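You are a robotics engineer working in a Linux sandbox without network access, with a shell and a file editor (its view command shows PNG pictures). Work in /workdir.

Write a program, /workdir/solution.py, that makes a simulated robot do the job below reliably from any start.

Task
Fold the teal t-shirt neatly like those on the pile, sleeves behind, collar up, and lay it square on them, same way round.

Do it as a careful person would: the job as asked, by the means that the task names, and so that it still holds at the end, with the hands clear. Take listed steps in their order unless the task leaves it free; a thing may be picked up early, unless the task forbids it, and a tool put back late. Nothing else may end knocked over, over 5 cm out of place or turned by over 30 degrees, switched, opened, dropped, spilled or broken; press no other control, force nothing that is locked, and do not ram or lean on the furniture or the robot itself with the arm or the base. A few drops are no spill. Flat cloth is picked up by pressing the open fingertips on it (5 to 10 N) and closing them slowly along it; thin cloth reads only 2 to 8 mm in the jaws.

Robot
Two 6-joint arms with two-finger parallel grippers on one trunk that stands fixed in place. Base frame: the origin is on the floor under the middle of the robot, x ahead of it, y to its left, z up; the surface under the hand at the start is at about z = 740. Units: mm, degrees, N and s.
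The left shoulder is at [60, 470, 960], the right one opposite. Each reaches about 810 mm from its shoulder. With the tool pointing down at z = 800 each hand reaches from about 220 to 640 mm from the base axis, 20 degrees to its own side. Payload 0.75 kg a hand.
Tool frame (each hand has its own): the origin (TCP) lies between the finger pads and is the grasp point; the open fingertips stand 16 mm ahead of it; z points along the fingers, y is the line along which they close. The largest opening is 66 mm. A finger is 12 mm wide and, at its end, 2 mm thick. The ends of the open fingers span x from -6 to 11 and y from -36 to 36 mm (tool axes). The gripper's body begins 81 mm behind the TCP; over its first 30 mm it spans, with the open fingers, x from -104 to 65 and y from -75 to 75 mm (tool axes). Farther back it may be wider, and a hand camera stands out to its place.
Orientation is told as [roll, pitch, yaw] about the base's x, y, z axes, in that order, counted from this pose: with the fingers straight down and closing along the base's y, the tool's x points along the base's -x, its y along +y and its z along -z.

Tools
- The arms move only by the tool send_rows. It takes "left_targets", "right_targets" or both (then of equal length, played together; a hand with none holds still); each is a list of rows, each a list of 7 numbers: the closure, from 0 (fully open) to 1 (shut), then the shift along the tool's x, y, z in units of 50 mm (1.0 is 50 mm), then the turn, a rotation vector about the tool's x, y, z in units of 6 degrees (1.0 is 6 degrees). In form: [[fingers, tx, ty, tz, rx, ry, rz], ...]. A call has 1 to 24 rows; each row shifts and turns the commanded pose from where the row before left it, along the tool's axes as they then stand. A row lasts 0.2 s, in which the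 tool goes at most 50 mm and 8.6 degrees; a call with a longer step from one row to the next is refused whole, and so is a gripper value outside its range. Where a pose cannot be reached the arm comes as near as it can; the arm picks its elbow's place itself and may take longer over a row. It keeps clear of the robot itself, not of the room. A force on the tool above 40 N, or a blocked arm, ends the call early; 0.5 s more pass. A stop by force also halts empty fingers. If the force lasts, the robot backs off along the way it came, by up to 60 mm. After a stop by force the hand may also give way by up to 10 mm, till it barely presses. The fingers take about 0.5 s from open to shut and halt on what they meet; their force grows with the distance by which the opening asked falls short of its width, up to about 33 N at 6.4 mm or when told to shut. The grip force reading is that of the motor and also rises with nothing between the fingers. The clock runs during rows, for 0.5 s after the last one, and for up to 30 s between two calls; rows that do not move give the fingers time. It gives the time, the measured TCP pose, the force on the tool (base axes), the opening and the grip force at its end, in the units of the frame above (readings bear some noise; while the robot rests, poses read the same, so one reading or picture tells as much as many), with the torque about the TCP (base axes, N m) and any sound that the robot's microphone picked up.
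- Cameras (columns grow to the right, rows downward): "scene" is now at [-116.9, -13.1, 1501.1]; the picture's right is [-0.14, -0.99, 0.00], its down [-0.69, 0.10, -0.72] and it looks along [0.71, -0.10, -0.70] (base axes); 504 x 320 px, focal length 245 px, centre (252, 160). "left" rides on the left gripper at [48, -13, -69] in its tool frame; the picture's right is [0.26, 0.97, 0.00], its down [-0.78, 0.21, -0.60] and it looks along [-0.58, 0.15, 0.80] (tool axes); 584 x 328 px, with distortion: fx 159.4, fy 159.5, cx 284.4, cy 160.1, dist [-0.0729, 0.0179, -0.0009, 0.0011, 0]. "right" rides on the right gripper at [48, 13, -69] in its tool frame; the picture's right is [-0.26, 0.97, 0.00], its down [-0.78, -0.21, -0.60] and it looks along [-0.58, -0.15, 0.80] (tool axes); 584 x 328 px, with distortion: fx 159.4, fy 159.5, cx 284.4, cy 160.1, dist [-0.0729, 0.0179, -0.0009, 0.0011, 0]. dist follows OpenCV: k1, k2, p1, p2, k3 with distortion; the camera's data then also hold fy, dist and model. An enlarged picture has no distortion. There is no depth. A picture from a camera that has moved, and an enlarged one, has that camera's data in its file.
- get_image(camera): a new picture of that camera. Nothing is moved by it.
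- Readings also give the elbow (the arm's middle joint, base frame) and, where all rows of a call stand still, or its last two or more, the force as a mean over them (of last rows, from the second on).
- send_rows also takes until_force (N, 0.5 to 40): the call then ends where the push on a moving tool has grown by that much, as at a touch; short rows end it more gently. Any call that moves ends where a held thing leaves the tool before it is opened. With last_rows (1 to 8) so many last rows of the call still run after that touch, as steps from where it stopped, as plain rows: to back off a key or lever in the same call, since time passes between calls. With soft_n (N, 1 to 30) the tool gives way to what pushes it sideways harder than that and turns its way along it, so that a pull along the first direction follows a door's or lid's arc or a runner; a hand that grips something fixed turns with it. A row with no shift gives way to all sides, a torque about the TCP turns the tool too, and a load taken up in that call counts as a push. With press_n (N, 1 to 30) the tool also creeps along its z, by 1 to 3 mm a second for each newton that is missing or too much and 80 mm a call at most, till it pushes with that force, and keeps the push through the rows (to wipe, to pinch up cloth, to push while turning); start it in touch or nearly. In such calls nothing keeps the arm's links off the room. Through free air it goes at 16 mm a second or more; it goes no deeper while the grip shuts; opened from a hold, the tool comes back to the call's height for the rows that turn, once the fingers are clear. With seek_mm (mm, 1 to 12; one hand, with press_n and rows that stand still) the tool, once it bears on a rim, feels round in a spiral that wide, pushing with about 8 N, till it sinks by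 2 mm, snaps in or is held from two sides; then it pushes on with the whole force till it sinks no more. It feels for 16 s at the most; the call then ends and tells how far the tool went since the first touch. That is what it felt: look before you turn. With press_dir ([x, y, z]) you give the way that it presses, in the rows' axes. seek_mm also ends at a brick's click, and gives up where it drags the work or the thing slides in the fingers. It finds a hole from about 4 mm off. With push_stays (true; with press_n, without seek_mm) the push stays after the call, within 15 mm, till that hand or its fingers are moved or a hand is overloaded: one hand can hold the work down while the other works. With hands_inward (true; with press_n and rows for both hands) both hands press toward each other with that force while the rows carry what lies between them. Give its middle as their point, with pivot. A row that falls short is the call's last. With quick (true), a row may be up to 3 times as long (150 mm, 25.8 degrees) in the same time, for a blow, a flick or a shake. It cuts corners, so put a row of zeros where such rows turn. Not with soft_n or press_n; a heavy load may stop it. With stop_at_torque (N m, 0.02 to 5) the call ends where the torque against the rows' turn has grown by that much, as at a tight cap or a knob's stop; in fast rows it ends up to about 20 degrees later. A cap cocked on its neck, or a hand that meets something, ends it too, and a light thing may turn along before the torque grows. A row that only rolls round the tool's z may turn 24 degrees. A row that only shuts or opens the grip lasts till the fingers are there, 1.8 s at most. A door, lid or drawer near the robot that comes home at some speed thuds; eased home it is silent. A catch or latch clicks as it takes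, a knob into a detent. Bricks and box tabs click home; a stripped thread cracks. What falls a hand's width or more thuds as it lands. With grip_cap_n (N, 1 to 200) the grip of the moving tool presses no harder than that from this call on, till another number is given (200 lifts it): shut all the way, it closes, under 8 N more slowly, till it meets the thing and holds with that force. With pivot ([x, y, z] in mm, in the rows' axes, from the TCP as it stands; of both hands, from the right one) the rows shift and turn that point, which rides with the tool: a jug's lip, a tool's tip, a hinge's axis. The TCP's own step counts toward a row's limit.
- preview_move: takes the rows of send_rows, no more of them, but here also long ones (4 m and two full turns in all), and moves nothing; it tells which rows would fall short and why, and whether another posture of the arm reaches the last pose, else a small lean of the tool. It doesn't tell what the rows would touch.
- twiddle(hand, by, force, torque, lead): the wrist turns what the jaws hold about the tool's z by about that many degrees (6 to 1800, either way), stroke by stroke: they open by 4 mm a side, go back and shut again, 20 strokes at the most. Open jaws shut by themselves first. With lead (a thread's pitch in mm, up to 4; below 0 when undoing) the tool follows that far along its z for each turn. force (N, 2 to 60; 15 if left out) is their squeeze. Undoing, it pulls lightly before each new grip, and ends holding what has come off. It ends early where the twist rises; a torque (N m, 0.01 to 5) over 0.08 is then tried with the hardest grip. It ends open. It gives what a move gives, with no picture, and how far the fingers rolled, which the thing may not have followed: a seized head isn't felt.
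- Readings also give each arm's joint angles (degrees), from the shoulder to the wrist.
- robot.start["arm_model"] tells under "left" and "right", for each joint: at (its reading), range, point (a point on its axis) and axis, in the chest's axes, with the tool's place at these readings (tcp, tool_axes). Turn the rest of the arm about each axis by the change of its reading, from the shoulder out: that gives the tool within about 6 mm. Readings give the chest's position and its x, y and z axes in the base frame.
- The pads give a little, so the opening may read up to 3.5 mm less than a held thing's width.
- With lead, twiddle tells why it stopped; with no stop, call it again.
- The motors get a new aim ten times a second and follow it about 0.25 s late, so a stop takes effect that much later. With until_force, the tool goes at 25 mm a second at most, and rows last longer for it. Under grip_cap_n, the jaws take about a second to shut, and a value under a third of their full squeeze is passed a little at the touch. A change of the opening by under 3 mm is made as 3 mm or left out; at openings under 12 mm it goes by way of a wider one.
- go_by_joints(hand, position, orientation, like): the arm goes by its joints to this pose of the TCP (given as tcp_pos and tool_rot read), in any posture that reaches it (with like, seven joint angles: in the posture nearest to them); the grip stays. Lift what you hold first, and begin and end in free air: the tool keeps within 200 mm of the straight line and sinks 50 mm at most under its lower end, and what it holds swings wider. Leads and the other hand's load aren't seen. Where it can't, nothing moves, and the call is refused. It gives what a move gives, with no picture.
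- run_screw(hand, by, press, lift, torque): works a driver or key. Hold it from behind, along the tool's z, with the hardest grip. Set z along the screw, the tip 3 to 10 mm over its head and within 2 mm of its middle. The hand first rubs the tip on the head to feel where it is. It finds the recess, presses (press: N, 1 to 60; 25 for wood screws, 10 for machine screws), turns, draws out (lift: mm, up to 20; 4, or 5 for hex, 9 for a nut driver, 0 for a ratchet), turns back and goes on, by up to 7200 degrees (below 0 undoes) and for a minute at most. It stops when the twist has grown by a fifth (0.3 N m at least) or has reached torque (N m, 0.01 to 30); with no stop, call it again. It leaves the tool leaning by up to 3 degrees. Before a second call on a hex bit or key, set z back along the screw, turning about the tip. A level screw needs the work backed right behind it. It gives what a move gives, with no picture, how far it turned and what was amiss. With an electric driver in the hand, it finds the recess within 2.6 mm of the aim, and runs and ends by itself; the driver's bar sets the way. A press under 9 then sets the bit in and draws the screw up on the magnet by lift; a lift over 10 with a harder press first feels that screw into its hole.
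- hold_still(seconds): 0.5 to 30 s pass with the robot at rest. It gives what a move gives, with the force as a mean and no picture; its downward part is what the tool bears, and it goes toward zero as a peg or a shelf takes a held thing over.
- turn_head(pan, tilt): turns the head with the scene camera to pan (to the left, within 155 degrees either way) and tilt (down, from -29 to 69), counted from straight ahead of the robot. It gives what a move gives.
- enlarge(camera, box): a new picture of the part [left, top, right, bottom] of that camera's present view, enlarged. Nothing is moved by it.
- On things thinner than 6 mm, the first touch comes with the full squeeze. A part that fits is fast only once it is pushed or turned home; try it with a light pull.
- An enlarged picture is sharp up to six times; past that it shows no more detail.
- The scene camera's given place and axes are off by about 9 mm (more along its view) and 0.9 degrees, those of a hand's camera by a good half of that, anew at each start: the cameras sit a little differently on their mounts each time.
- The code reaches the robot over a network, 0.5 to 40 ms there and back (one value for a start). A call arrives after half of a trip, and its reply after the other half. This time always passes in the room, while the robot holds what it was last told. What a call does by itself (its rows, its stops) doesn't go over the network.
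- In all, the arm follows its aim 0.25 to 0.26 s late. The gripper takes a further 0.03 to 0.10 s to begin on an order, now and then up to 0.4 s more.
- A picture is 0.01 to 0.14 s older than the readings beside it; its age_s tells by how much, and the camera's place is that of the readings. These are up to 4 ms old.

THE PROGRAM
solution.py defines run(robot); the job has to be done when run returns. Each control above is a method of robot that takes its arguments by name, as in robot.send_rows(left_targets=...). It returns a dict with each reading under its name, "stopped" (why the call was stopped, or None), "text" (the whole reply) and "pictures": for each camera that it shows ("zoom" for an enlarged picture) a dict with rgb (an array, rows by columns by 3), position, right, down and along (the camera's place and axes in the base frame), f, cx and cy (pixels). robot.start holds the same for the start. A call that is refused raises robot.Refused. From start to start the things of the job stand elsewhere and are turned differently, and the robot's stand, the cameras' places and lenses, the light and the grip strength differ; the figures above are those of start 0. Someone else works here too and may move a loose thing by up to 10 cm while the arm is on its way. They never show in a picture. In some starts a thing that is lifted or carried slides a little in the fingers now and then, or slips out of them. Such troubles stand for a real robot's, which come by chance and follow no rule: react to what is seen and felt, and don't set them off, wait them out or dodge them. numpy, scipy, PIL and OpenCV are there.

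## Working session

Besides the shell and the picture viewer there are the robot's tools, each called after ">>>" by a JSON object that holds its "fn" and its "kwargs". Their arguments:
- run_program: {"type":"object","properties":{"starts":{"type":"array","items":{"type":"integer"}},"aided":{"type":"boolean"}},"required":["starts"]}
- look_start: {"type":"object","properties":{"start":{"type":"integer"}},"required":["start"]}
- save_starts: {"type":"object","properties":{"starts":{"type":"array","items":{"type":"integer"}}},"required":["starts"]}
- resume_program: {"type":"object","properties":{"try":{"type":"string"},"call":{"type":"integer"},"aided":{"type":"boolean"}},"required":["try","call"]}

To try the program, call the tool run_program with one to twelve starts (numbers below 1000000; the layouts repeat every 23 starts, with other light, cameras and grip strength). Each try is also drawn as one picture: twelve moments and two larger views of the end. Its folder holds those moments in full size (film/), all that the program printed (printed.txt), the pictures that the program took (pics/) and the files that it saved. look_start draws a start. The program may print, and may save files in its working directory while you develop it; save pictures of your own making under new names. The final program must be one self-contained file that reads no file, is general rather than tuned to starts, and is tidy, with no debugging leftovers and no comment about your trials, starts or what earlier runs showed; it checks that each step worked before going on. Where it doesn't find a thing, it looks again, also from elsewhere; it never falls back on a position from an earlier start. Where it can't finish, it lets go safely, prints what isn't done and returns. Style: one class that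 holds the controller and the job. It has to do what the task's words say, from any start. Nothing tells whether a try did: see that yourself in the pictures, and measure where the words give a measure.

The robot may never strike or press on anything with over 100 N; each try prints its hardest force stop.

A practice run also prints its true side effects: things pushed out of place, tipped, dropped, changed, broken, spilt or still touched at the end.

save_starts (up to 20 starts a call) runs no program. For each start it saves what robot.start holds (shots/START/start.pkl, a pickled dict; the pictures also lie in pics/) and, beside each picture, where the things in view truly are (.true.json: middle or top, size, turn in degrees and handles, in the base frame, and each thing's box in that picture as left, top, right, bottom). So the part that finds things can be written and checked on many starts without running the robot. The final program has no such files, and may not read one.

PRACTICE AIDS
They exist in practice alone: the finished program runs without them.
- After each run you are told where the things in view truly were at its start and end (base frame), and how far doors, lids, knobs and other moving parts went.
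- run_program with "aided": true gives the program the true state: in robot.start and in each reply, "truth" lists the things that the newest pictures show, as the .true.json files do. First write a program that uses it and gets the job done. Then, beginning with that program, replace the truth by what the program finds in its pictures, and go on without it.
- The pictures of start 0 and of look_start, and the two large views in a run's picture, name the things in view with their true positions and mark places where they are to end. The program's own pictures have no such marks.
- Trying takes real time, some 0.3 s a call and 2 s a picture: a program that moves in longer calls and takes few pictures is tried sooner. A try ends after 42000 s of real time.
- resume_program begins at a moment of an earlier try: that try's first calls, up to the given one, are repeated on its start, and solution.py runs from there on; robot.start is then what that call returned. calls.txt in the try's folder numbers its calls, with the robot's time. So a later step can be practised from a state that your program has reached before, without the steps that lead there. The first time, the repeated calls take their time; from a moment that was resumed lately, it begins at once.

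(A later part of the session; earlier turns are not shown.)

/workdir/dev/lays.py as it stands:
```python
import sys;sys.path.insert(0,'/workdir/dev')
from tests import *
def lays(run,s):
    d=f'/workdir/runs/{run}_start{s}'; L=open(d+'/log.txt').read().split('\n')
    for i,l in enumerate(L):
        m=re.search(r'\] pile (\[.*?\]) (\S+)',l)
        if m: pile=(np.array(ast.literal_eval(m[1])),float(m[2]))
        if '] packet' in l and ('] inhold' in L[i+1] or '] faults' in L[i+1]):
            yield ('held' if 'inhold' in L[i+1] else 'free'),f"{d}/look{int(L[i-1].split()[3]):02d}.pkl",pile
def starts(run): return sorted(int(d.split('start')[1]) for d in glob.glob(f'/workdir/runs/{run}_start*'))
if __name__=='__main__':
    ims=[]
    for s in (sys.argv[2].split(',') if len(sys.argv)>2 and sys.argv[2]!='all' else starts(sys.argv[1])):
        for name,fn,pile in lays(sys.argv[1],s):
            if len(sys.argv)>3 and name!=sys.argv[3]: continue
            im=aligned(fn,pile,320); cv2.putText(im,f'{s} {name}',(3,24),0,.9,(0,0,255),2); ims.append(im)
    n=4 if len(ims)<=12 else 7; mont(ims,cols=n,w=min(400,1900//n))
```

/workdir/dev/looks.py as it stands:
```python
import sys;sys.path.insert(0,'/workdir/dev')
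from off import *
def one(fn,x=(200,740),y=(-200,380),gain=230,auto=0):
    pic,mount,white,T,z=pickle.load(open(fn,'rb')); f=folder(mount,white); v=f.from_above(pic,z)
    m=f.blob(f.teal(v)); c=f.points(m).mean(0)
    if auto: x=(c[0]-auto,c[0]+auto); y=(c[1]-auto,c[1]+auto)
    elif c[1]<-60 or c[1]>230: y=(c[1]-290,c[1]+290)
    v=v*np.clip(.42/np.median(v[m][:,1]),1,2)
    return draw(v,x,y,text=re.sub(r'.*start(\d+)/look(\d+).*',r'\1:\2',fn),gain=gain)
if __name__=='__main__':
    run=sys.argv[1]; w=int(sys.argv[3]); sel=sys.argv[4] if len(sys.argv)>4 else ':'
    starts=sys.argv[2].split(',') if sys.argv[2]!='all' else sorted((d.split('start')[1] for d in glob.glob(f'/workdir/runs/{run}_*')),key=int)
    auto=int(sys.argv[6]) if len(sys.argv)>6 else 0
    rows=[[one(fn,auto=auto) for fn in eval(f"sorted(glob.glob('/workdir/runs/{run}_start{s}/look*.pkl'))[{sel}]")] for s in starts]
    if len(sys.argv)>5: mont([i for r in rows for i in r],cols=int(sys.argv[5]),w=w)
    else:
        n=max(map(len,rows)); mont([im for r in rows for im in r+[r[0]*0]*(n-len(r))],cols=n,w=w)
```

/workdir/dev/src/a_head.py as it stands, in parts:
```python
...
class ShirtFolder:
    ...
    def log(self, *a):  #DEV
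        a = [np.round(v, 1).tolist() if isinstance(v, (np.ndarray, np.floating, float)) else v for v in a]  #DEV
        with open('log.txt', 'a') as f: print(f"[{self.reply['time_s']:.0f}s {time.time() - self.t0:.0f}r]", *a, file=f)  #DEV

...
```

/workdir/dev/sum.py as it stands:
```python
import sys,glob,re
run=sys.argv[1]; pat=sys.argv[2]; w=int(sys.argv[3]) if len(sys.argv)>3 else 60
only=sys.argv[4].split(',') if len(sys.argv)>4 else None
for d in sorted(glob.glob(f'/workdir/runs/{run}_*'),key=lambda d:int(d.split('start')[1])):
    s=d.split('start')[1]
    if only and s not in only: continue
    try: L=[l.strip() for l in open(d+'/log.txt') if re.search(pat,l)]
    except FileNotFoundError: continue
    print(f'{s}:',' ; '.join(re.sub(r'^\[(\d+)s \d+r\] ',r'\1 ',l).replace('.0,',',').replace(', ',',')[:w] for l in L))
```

```bash
cd /workdir; python3 dev/looks.py 038 3,14,18 240 9: 8 && cp pics/a.png pics/b1.png; grep -h -B3 'left the tool' runs/038_*/log.txt | cut -c1-190 | head -60; grep -h -B3 -A3 'STOP stopped' runs/038_start11/log.txt | grep -B3 -A3 -v 'asked\|carried\|taut\|--\|left the' | cut -c1-200 | tail -30
```

```text
[314s 4975r] STOP stopped in row 5 (left hand): the force on the tool changed by as much as was asked; the commanded pose now li []
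[314s 4975r] carried | l [381, 251, 1167] err [0, 0, 0] F [-3, 1, -5] w 3.4 g 4 | r [376, -130, 1175] err [0, 0, 0] F [2, 3, 1] w 3.7 g 31
[314s 4975r] taut 190.6
[317s 5031r] STOP stopped in row 4 (left hand): the held thing left the tool; the commanded pose is now the measured one []
--
[458s 7200r] STOP stopped in row 3 (left hand): the force on the tool changed by as much as was asked; the commanded pose now li []
[458s 7200r] carried | l [379, 233, 1167] err [0, 0, 0] F [-1, -3, -1] w 4.7 g 5 | r [370, -119, 1162] err [0, 0, 0] F [2, 5, 1] w 4.0 g 6
[458s 7200r] taut 176.0
[461s 7246r] STOP stopped in row 3 (left hand): the held thing left the tool; the commanded pose is now the measured one []
--
[194s 3443r] STOP stopped in row 6 (right hand): the force on the tool changed by as much as was asked; the commanded pose now l []
[194s 3443r] carried | l [381, 251, 1162] err [0, 0, 0] F [-3, 2, -3] w 4.4 g 30 | r [380, -16, 1176] err [0, 0, 0] F [0, 2, 1] w 7.7 g 4
[194s 3443r] taut 133.4
[197s 3513r] STOP stopped in row 3 (right hand): the held thing left the tool; the commanded pose is now the measured one []
--
[294s 4691r] STOP stopped in row 3 (right hand): the force on the tool changed by as much as was asked; the commanded pose now l []
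[294s 4691r] carried | l [373, 284, 1165] err [0, 0, 0] F [-3, -1, -3] w 4.2 g 28 | r [369, -130, 1165] err [0, 0, 0] F [-3, -1, -4] w 3.4 g 6
[294s 4691r] taut 207.0
[297s 4757r] STOP stopped in row 4 (right hand): the held thing left the tool; the commanded pose is now the measured one []
--
[493s 7722r] STOP stopped in row 4 (right hand): the force on the tool changed by as much as was asked; the commanded pose now l []
[493s 7722r] carried | l [373, 261, 1166] err [0, 0, 0] F [-3, 0, -4] w 3.4 g 5 | r [372, -106, 1166] err [0, 0, 0] F [-1, 3, 0] w 3.6 g 28
[493s 7722r] taut 183.7
[496s 7786r] STOP stopped in row 4 (left hand): the held thing left the tool; the commanded pose is now the measured one []
--
[533s 8434r] STOP stopped in row 2 (right hand): the force on the tool changed by as much as was asked; the commanded pose now l []
[533s 8434r] carried | l [375, 254, 1165] err [0, 0, 0] F [-3, 0, -4] w 7.8 g 7 | r [369, -105, 1164] err [0, 0, 0] F [-4, -1, -4] w 3.1 g 28
[533s 8434r] taut 179.2
[535s 8490r] STOP stopped in row 3 (left hand): the held thing left the tool; the commanded pose is now the measured one []
--
[640s 9738r] STOP stopped in row 4 (left hand): the force on the tool changed by as much as was asked; the commanded pose now li []
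[640s 9738r] carried | l [381, 269, 1168] err [0, 0, 0] F [-3, 1, -3] w 7.3 g 3 | r [375, -127, 1174] err [0, 0, 0] F [-2, 0, -3] w 3.9 g 28
[640s 9738r] taut 198.3
[642s 9776r] STOP stopped in row 3 (left hand): the held thing left the tool; the commanded pose is now the measured one []
--
[670s 9697r] STOP stopped in row 3 (left hand): the force on the tool changed by as much as was asked; the commanded pose now li []
[670s 9697r] carried | l [374, 223, 1167] err [0, 0, 0] F [-3, 0, -4] w 2.2 g 33 | r [368, -106, 1162] err [0, 0, 0] F [-2, 0, -4] w 3.6 g 5
[670s 9697r] taut 164.6
[673s 9734r] STOP stopped in row 3 (right hand): the held thing left the tool; the commanded pose is now the measured one []
--
[228s 3909r] STOP stopped in row 3 (left hand): the force on the tool changed by as much as was asked; the commanded pose now li []
[228s 3909r] carried | l [377, 294, 1169] err [0, 0, 0] F [-2, -2, -2] w 6.8 g 4 | r [365, -92, 1167] err [0, 0, 0] F [-1, 2, -1] w 4.0 g 22
[228s 3909r] taut 193.1
[230s 3963r] STOP stopped in row 3 (left hand): the held thing left the tool; the commanded pose is now the measured one []
[491s 8082r] pinched | l [340, 341, 742] err [-1, 0, 3] F [0, -1, 7] w 5.1 g 8 | r [307, 88, 743] err [0, 2, 2] F [0, 4, 7] w 3.1 g 26
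[492s 8109r] eased | l [339, 342, 742] err [-3, 1, -1] F [0, -2, 2] w 5.1 g 7 | r [307, 87, 743] err [-1, 1, -2] F [1, 6, 7] w 3.1 g 26
[495s 8163r] carried | l [381, 249, 1177] err [1, 0, -4] F [-3, 2, -4] w 4.4 g 6 | r [379, -8, 1158] err [-1, 8, -24] F [0, 1, -3] w 2.9 g 26
[496s 8182r] STOP stopped in row 2 (right hand): the force on the tool changed by as much as was asked; the commanded pose now l []
[496s 8182r] carried | l [381, 248, 1171] err [0, 0, 0] F [-3, 0, -3] w 4.4 g 6 | r [378, -12, 1168] err [0, 0, 0] F [-3, -4, -4] w 2.9 g 25
[496s 8182r] taut 130.3
[499s 8229r] carried | l [652, 243, 1170] err [-1, -1, -9] F [-2, -1, 0] w 4.2 g 5 | r [650, -7, 1166] err [-3, 3, -18] F [-5, -3, -2] w 2.9 g 26
--
[518s 8440r] pinched | l [586, 288, 743] err [-3, 1, 4] F [-5, 2, 9] w 6.4 g 8 | r [596, -53, 750] err [-1, 2, 2] F [0, 1, 9] w 5.5 g 22
[520s 8473r] eased | l [586, 288, 743] err [-3, 1, 0] F [-2, 0, 8] w 6.4 g 8 | r [596, -54, 750] err [-2, 1, -2] F [5, 3, 6] w 5.5 g 22
[523s 8539r] carried | l [381, 291, 1177] err [1, 3, -3] F [-4, 3, -3] w 5.9 g 7 | r [384, -60, 1163] err [4, 1, -19] F [0, 0, -2] w 5.5 g 21
[524s 8561r] STOP stopped in row 2 (right hand): the force on the tool changed by as much as was asked; the commanded pose now l []
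[524s 8561r] carried | l [381, 296, 1170] err [0, 0, 0] F [-2, 2, -2] w 5.9 g 6 | r [380, -67, 1176] err [0, 0, 0] F [-3, -4, -4] w 5.5 g 21
--
[528s 8634r] taut 196.9
[530s 8663r] carried | l [195, 354, 1104] err [-5, -2, -16] F [1, -4, 1] w 4.8 g 30 | r [183, -33, 1100] err [-17, -2, -24] F [-1, -1, -2] w 5.5 g 22
--
[550s 8862r] pinched | l [300, 299, 742] err [-1, 0, 3] F [0, 0, 4] w 4.4 g 5 | r [290, 40, 743] err [0, -2, 2] F [-1, -1, 8] w 4.0 g 5
[551s 8885r] eased | l [299, 301, 742] err [-3, 1, -1] F [1, -3, 0] w 4.4 g 5 | r [290, 40, 743] err [0, -2, -2] F [0, 0, 6] w 4.0 g 5
[554s 8940r] carried | l [380, 250, 1179] err [0, 1, -2] F [-2, 2, -4] w 4.4 g 4 | r [379, -9, 1160] err [-1, 7, -21] F [2, 3, 1] w 3.5 g 4
[556s 8964r] STOP stopped in row 2 (left hand): the force on the tool changed by as much as was asked; the commanded pose now li []
[556s 8964r] carried | l [380, 253, 1165] err [0, 0, 0] F [-3, 0, -4] w 4.4 g 5 | r [377, -17, 1176] err [0, 0, 0] F [1, 3, 2] w 3.5 g 4
[556s 8964r] taut 135.1
[559s 9005r] carried | l [655, 249, 1169] err [-1, 0, -17] F [-4, 0, -2] w 4.4 g 3 | r [652, -16, 1161] err [-5, 0, -15] F [-5, -2, -2] w 3.5 g 5
--
[578s 9150r] pinched | l [464, 242, 742] err [2, 2, 3] F [-2, 1, 10] w 4.4 g 10 | r [460, -20, 743] err [0, -1, 3] F [2, 3, 11] w 8.8 g 3
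[579s 9167r] eased | l [463, 242, 742] err [1, 2, -1] F [2, 0, 8] w 3.7 g 27 | r [460, -20, 743] err [0, -1, -1] F [3, 3, 8] w 8.8 g 4
[581s 9198r] carried | l [464, 175, 1021] err [0, 3, -10] F [-4, 3, -2] w 3.7 g 26 | r [379, -71, 1017] err [4, 1, -14] F [4, 5, 2] w 3.5 g 19
[583s 9234r] STOP stopped in row 3 (left hand): the force on the tool changed by as much as was asked; the commanded pose now li []
[583s 9234r] carried | l [467, 185, 1012] err [0, 0, 0] F [-4, 2, -2] w 3.7 g 27 | r [368, -88, 1022] err [0, 0, 0] F [-3, -4, -3] w 3.5 g 20
```

View /workdir/pics/b1.png

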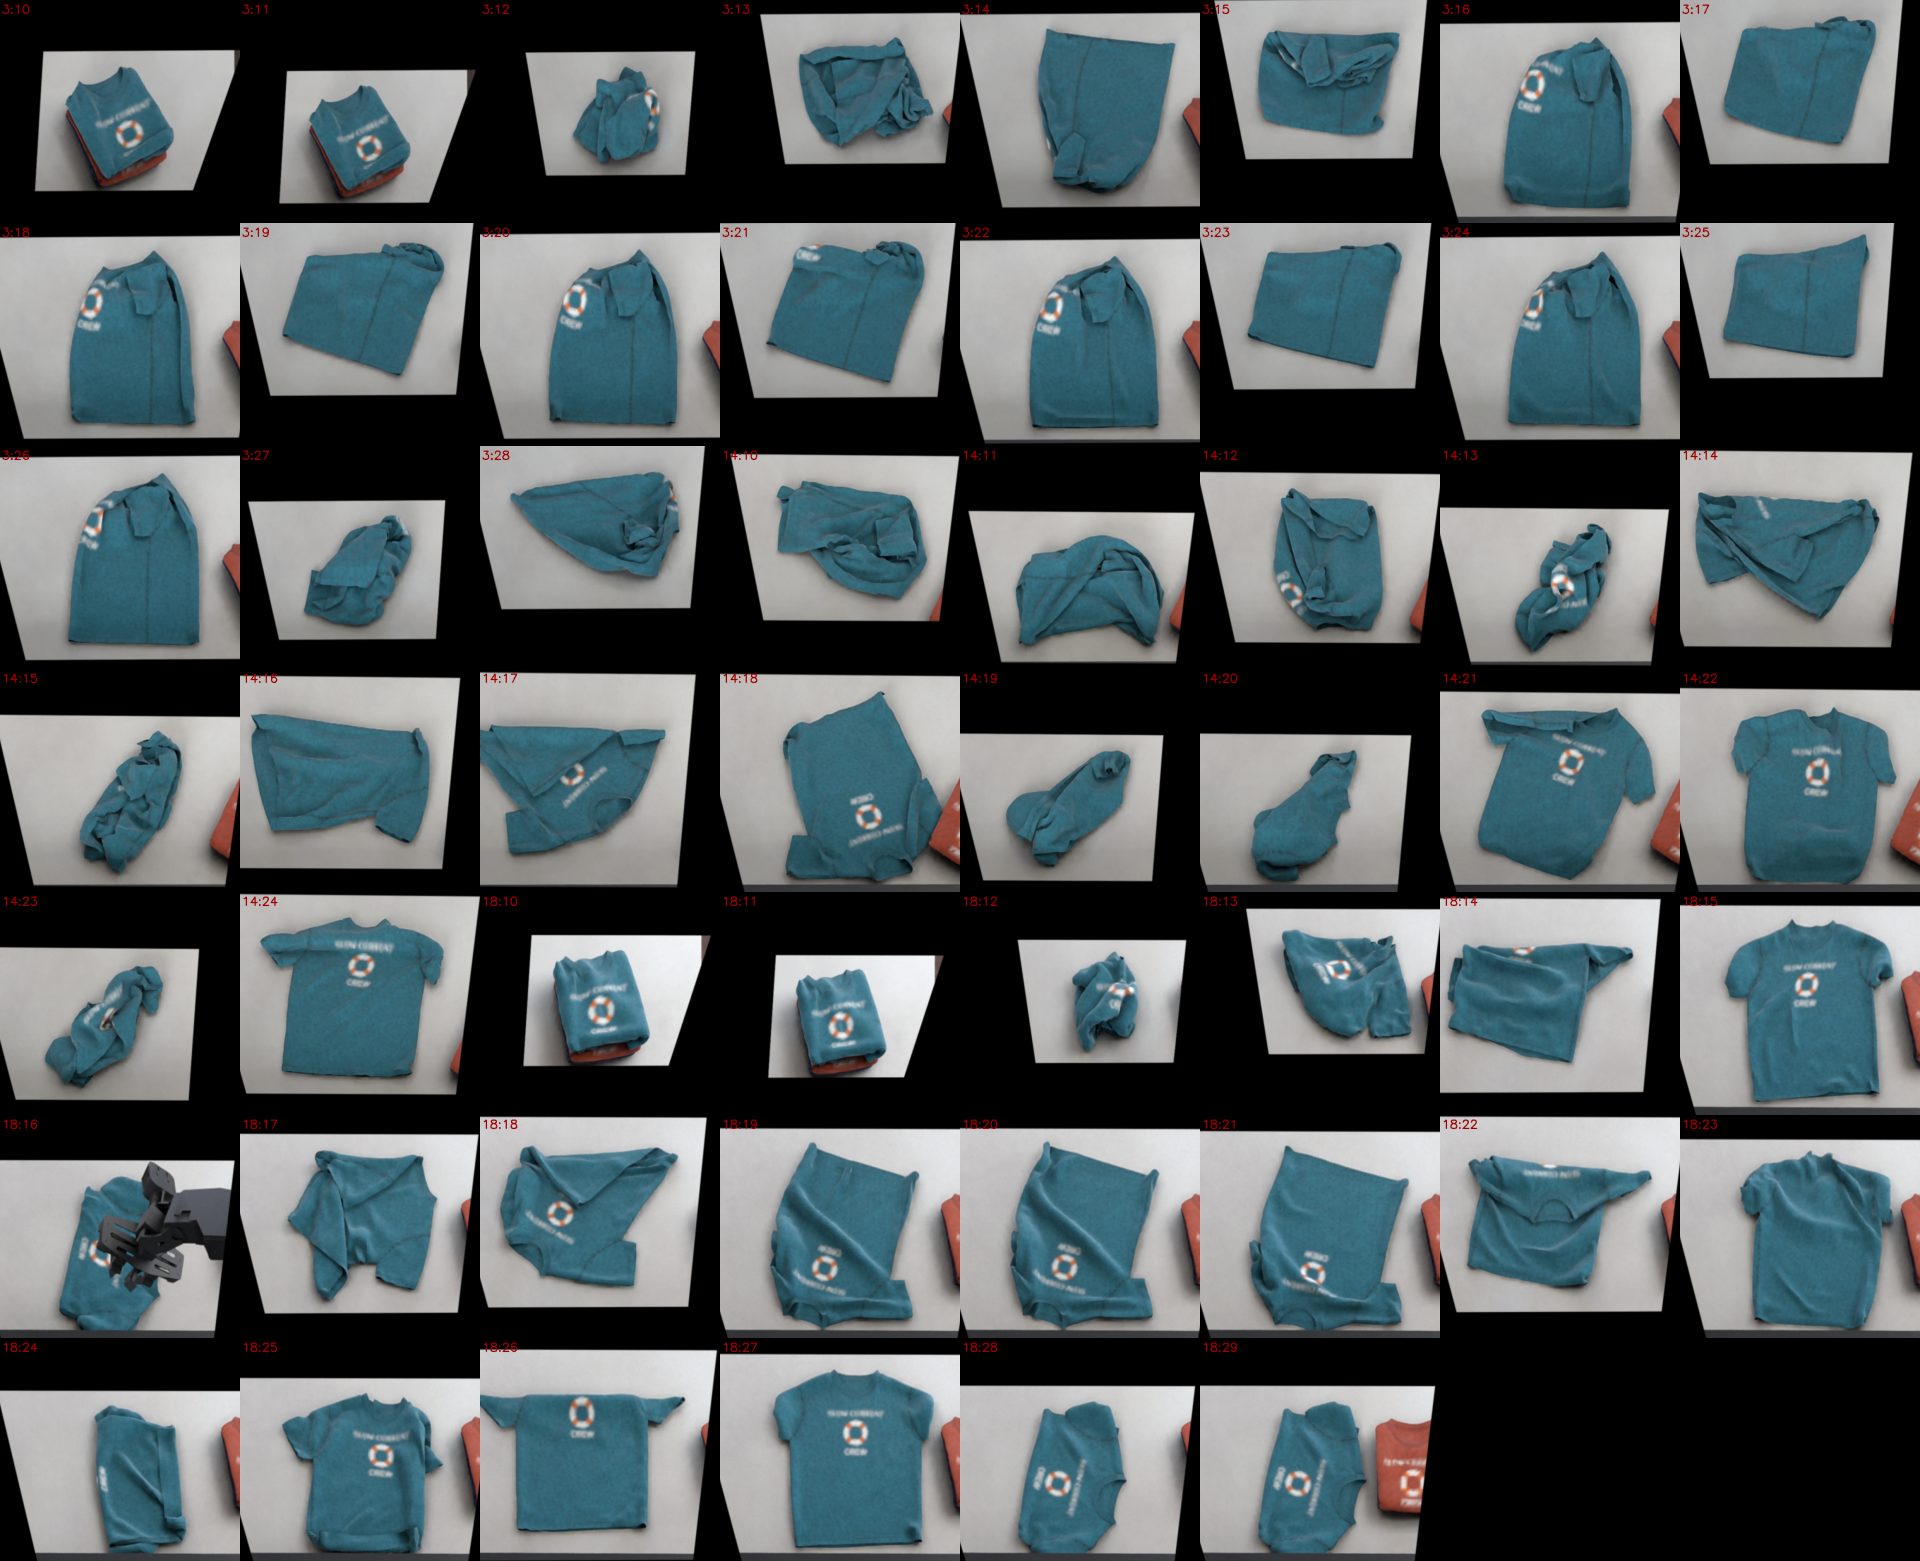

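```bash
cd /workdir; grep -B6 -A6 '] look 16 ' runs/038_start18/log.txt | cut -c1-260; t=$(grep '] look 16 ' runs/038_start18/log.txt | sed 's/^\[\([0-9]*\)s.*/\1/'); awk -v t=$t '$2>t-12 && $2<t+2' runs/038_start18/calls.txt; echo; grep -h -i 'refus' runs/03[3-8]*/calls.txt | sort | uniq -c | sort -rn | head; grep -h 'STOP' runs/03[5-8]*/log.txt | grep -v asked | sed 's/^\[[^]]*\] //; s/row [0-9]*//g; s/[0-9]*\.[0-9]*//g' | cut -c1-170 | sort | uniq -c | sort -rn | head -20; python3 dev/sum.py 038 '\] fit' 60 3 | tr ';' '\n' | awk 'NR%2==0' | tail -16
```

```text
[345s 5552r] STOP stopped in row 2 (right hand): the force on the tool changed by as much as was asked; the commanded pose now l []
[345s 5552r] carried | l [468, 184, 1011] err [0, 0, 0] F [-2, 1, -2] w 3.4 g 28 | r [368, -83, 1024] err [0, 0, 0] F [-3, -4, -3] w 3.4 g 27
[345s 5552r] taut 142.1
[349s 5638r] carried | l [486, -131, 1021] err [-3, 1, -14] F [-5, 4, -1] w 3.4 g 28 | r [212, -84, 1014] err [-3, -1, -8] F [0, -2, -2] w 3.4 g 27
[352s 5726r] carried | l [540, 160, 747] err [-2, -9, -20] F [5, -5, 0] w 3.0 g 28 | r [272, 220, 757] err [4, 3, -3] F [1, 0, 1] w 3.4 g 26
[356s 5785r] STOP  ['left hand out of reach, approached as far as the arm can: row 5 (row 5: joint 6 at its end (1 is at the shoulder); short by 27.0 mm and 9.0 degrees)']
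[359s 5789r] look 16 area 46700 print 835 {'centre': [385.0, 111.0, 748.0], 'corners': [[261.0, 235.0, 757.0], [168.0, 118.0, 744.0], [509.0, -17.0, 752.0], [556.0, 165.0, 756.0]], 'top_z': 766.0, 'own_corners': [[509.0, -17.0, 752.0], [213.0, 68.0, 741.0], [1
[359s 5789r] fit [414.3, 169.8, -102.1, -34.5] mean 10.800000190734863 [-21, -5, 3, 9, 4, 15, 38, 45, 22, 2, 0] [-3, -1, 0, -1, -2, -1, 1, 3, 2, 1, 2] [42, 37]
[359s 5790r] fit [457.2, 126.0, 1.0, -123.3] mean 35.0 [29, 5, 2, 0, -5, 7, 19, 25, 37, 56, 76] [11, 5, 5, 9, 3, -18, -42, -45, -18, 8, 35] [94, 71, 52, 44, 46, 54, 62, 96, 83, 63, 40, 27, 32, 36]
[359s 5791r] pile [428.9, -252.5] 11.8 [170.1, 105.2] {'centre': [434.0, -253.0, 771.0], 'yaw': -80.0} {'centre': [448.0, -249.0, 750.0], 'yaw': -82.0}
[359s 5791r] shake tips {'left': array([266.17477726, 230.97886713]), 'right': array([316.38587703,  11.68799425])} 0
[359s 5791r] pinch [272.0, 218.0, -79.9, 6.0] [308.0, 15.0, -259.9, 9.0]
[365s 5807r] near | l [272, 218, 746] err [1, 2, -2] F [1, 0, 1] w 46.4 g 0 | r [309, 13, 761] err [3, -4, 12] F [-2, -2, 2] w 46.4 g 0
226 348.7 s send_rows
227 352.5 s send_rows
228 353.8 s send_rows
229 355.0 s send_rows
230 356.5 s send_rows
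231 359.0 s go_by_joints
232 359.1 s get_image
233 359.2 s enlarge
234 359.5 s get_image
235 359.7 s enlarge

     75 STOP  ['left hand out of reach, approached as far as the arm can:  (: joint 6 at its end (1 is at the shoulder); short by  mm and  degrees)']
     10 STOP  ['right hand out of reach, approached as far as the arm can:  (: joint 6 at its end (1 is at the shoulder); short by  mm and  degrees)']
      8 STOP stopped in  (left hand): the held thing left the tool; the commanded pose is now the measured one []
      8 STOP  ['left hand out of reach, approached as far as the arm can:  (: joint 5 at its end (1 is at the shoulder); short by  mm and  degrees)']
      7 STOP  ["right hand out of reach, approached as far as the arm can:  (: the arm would meet the robot's body; short by  mm and  degrees)"]
      4 STOP stopped in  (right hand): the held thing left the tool; the commanded pose is now the measured one []
      1 STOP stopped in  (right hand): the force on the tool passed its limit at 45 N (the readings are from after the []
      1 STOP stopped in  (right hand): the arm was blocked (arm near the robot's body); the commanded pose is now the []
      1 STOP  ['right hand out of reach, approached as far as the arm can:  (: joint 2 at its end (1 is at the shoulder); short by  mm and  degrees)']
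 229 fit [434,78.3,115.6,-116.3] mean 66.69999694824219 [99,8 
 260 fit [516.7,54.5,106.4,-147.9] mean 38.099998474121094 [3 
 296 fit [407.2,48.2,-186.7,-240.4] mean 6.800000190734863 [2 
 327 fit [563.4,112.4,80,-187.9] mean 24.100000381469727 [37, 
 359 fit [498.6,66.2,-0.6,-258.9] mean 9.600000381469727 [13, 
 390 fit [573.4,138,76.9,-200.0] mean 17.200000762939453 [45, 
 418 fit [518.3,58.2,-0.5,-264.4] mean 8.899999618530273 [20, 
 450 fit [571.5,126.9,72.6,-200.1] mean 17.0 [58,39,23,19,12, 
 478 fit [513.1,55.9,-0.4,-257.9] mean 7.5 [12,-4,-15,-13,-7, 
 509 fit [560.3,108.2,71.7,-192.5] mean 15.699999809265137 [2 
 537 fit [506.1,60.4,1.6,-261.4] mean 7.699999809265137 [20,6 
 567 fit [561.1,121.3,79.7,-195.8] mean 15.899999618530273 [3 
 594 fit [506.9,48.4,-0.7,-255.8] mean 7.400000095367432 [14, 
 626 fit [566.3,138.3,86.2,-192.3] mean 18.600000381469727 [3 
 654 fit [518.6,49.2,-1.4,-257.7] mean 7.0 [16,3,-11,-13,-8,- 
 691 fit [419.3,177,91.5,-181.7] mean 60.79999923706055 [128,
```

```bash
cd /workdir; python3 - <<'E'
import glob,re
for f in sorted(glob.glob('runs/03[5-8]*/log.txt')):
    L=open(f).read().split('\n'); out=[];n=0;cur=None
    for i,l in enumerate(L):
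        if '] look' in l:
            if cur: out.append(cur); 
            cur=''
        if '] hanging' in l: break
        if '] taut' in l:
            g=re.findall(r' g (\S+)',L[i-1]); cur+=f"{float(l.split()[-1]):.0f}({min(map(int,g))}) "
    print(f[5:-8],'| '.join(out))
E
```

```text
035_start0 231(33) | 149(33) | 152(28) 
035_start1 232(30) | 149(31) | 153(3) 
035_start10 221(26) | 149(6) | 152(32) 
035_start13 229(21) | 149(5) | 149(21) 
035_start15 95(33) 260(34) | 149(33) | 160(10) 
035_start16 236(6) | 149(30) | 150(30) 
035_start3 235(33) | 149(33) | 153(21) 
035_start4 235(32) | 149(33) | 152(24) 
035_start5 234(33) | 149(33) | 150(28) 
035_start6 229(29) | 149(29) | 152(8) 
035_start8 227(32) | 149(25) | 153(12) 
035_start9 237(27) | 149(26) | 152(8) 
036_start11 96(11) 260(10) | 149(29) | 153(26) 
036_start12 240(33) | 149(33) | 154(24) 
036_start14 243(28) | 142(28) | 155(8) 
036_start17 234(8) | 149(33) | 151(32) 
036_start18 236(33) | 149(32) | 151(10) 
036_start19 238(24) | 149(17) | 152(24) 
036_start2 225(32) | 140(33) | 150(4) 
036_start24 97(29) 238(29) | 149(29) | 152(11) 
036_start31 228(33) | 139(12) | 152(10) 
036_start33 223(33) | 149(33) | 147(4) 
036_start6 230(29) | 149(29) | 151(8) 
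036_start7 241(27) | 149(27) | 154(26) 
037_start10 228(30) | 141(32) | 160(30) 
037_start11 226(6) | 140(30) | 151(26) 
037_start12 243(33) | 149(33) | 154(23) 
037_start15 110(4) 260(33) | 140(33) | 151(7) 
037_start17 234(33) | 149(33) | 150(33) 
037_start19 239(24) | 143(24) | 152(16) 
037_start24 227(29) | 149(5) | 152(24) 
037_start33 216(33) | 149(34) | 160(8) 
037_start4 226(32) | 149(33) | 152(6) 
037_start6 230(29) | 149(29) | 151(26) 
037_start8 229(33) | 135(33) | 151(33) 
037_start9 238(26) | 140(6) | 153(27) 
038_start0 235(7) | 149(32) | 160(24) 
038_start1 232(31) | 149(31) | 154(12) 
038_start11 238(7) | 149(25) | 152(6) 
038_start13 234(3) | 149(4) | 152(14) 
038_start14 245(6) | 149(28) | 160(8) 
038_start16 232(25) | 149(30) | 151(27) 
038_start18 239(6) | 140(33) | 151(29) 
038_start2 229(33) | 149(6) | 153(10) 
038_start3 230(29) | 149(33) | 153(5) 
038_start5 229(4) | 149(10) | 151(12) 
038_start7 102(27) 260(27) | 149(27) | 154(26) 
038_start9 238(26) | 139(7) | 153(10) 
```

```bash
cd /workdir; python3 dev/lays.py 038 all free; cp pics/a.png pics/b2.png; cat dev/tfin.py; sed -n 1,40p dev/tests.py
```

```text
import sys,re,ast,glob,numpy as np
def tr(l): return [ast.literal_eval(m) for m in re.findall(r"\{[^}]*\}",l)]
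for d in sorted(glob.glob(f'/workdir/runs/{sys.argv[1]}_start*'),key=lambda s:int(s.split('start')[1])):
    red=None; name=''
    for l in open(d+'/log.txt'):
        if '] pile' in l:
            m=re.search(r'\] pile (\[.*?\]) (\S+)',l); est=(np.array(ast.literal_eval(m[1])),float(m[2]))
            if tr(l) and 'yaw' in tr(l)[0]: red=tr(l)[0]
        if '] test' in l: name=l.split()[3]
        if '] look' in l and tr(l): T=tr(l)[0]
        if '] packet' in l and red and (len(sys.argv)<3 or name in sys.argv[2:]):
            a=np.radians(red['yaw']+90); F=np.array([[np.cos(a),np.sin(a)],[-np.sin(a),np.cos(a)]]); g=lambda p:np.r_[F@(np.array(p[:2])-red['centre'][:2]),p[2]].round().astype(int).tolist()
            C=sorted([g(c) for c in T['corners']],key=lambda c:(c[0]>0,c[1]>0))
            print(d.split('start')[1].ljust(2),name.ljust(7),'est',g([*est[0],0])[:2],'corners',C,'own',[g(c)[:2] for c in T['own_corners']],'neck',g(T['neck']),'top',T['top_z'])
import sys;sys.path.insert(0,'/workdir/dev')
from sdat import *
def aligned(fn,pile,n=300):
    pic,mount,white,T,z=pickle.load(open(fn,'rb')); f=folder(mount,white); v=f.from_above(pic,z); m=f.teal(v); F=f.frame(pile[1])
    M=np.array([[-F[1,1],-F[0,1],0],[-F[1,0],-F[0,0],0]]); c=(pile[0]-S.MAP_ORIGIN)[::-1]; M[:,2]=c-M[:,:2]@[n/2,n/2]
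    v=v*np.clip(.5/np.median(v[m][:,1]),1,3); im=cv2.warpAffine(np.clip(v*230,0,255).astype(np.uint8)[:,:,::-1],M,(n,n),flags=cv2.WARP_INVERSE_MAP|cv2.INTER_LINEAR)
    cv2.rectangle(im,(n//2-94,n//2-114),(n//2+94,n//2+114),(0,255,255),1); return im
def tests(run,s):
    d=f'/workdir/runs/{run}_start{s}'; name=None
    for l in open(d+'/log.txt'):
        m=re.search(r'\] pile (\[.*?\]) (\S+)',l)
        if m: pile=(np.array(ast.literal_eval(m[1])),float(m[2]))
        if '] test ' in l: name=l.split()[3]
        if '] look ' in l and name: yield name,f"{d}/look{int(l.split()[3]):02d}.pkl",pile; name='free' if name!='free' and '] packet' not in l and LAST==name else None
LAST=sys.argv[3] if len(sys.argv)>3 else ''
if __name__=='__main__':
    rows=[]
    for s in sys.argv[2].split(','):
        row=[]
        for name,fn,pile in tests(sys.argv[1],s):
            im=aligned(fn,pile,320); cv2.putText(im,f'{s} {name}',(3,24),0,.9,(0,0,255),2); row.append(im)
        rows.append(row)
    n=max(map(len,rows)); mont([im for r in rows for im in r+[r[0]*0]*(n-len(r))],cols=n,w=min(260,1980//n))
```

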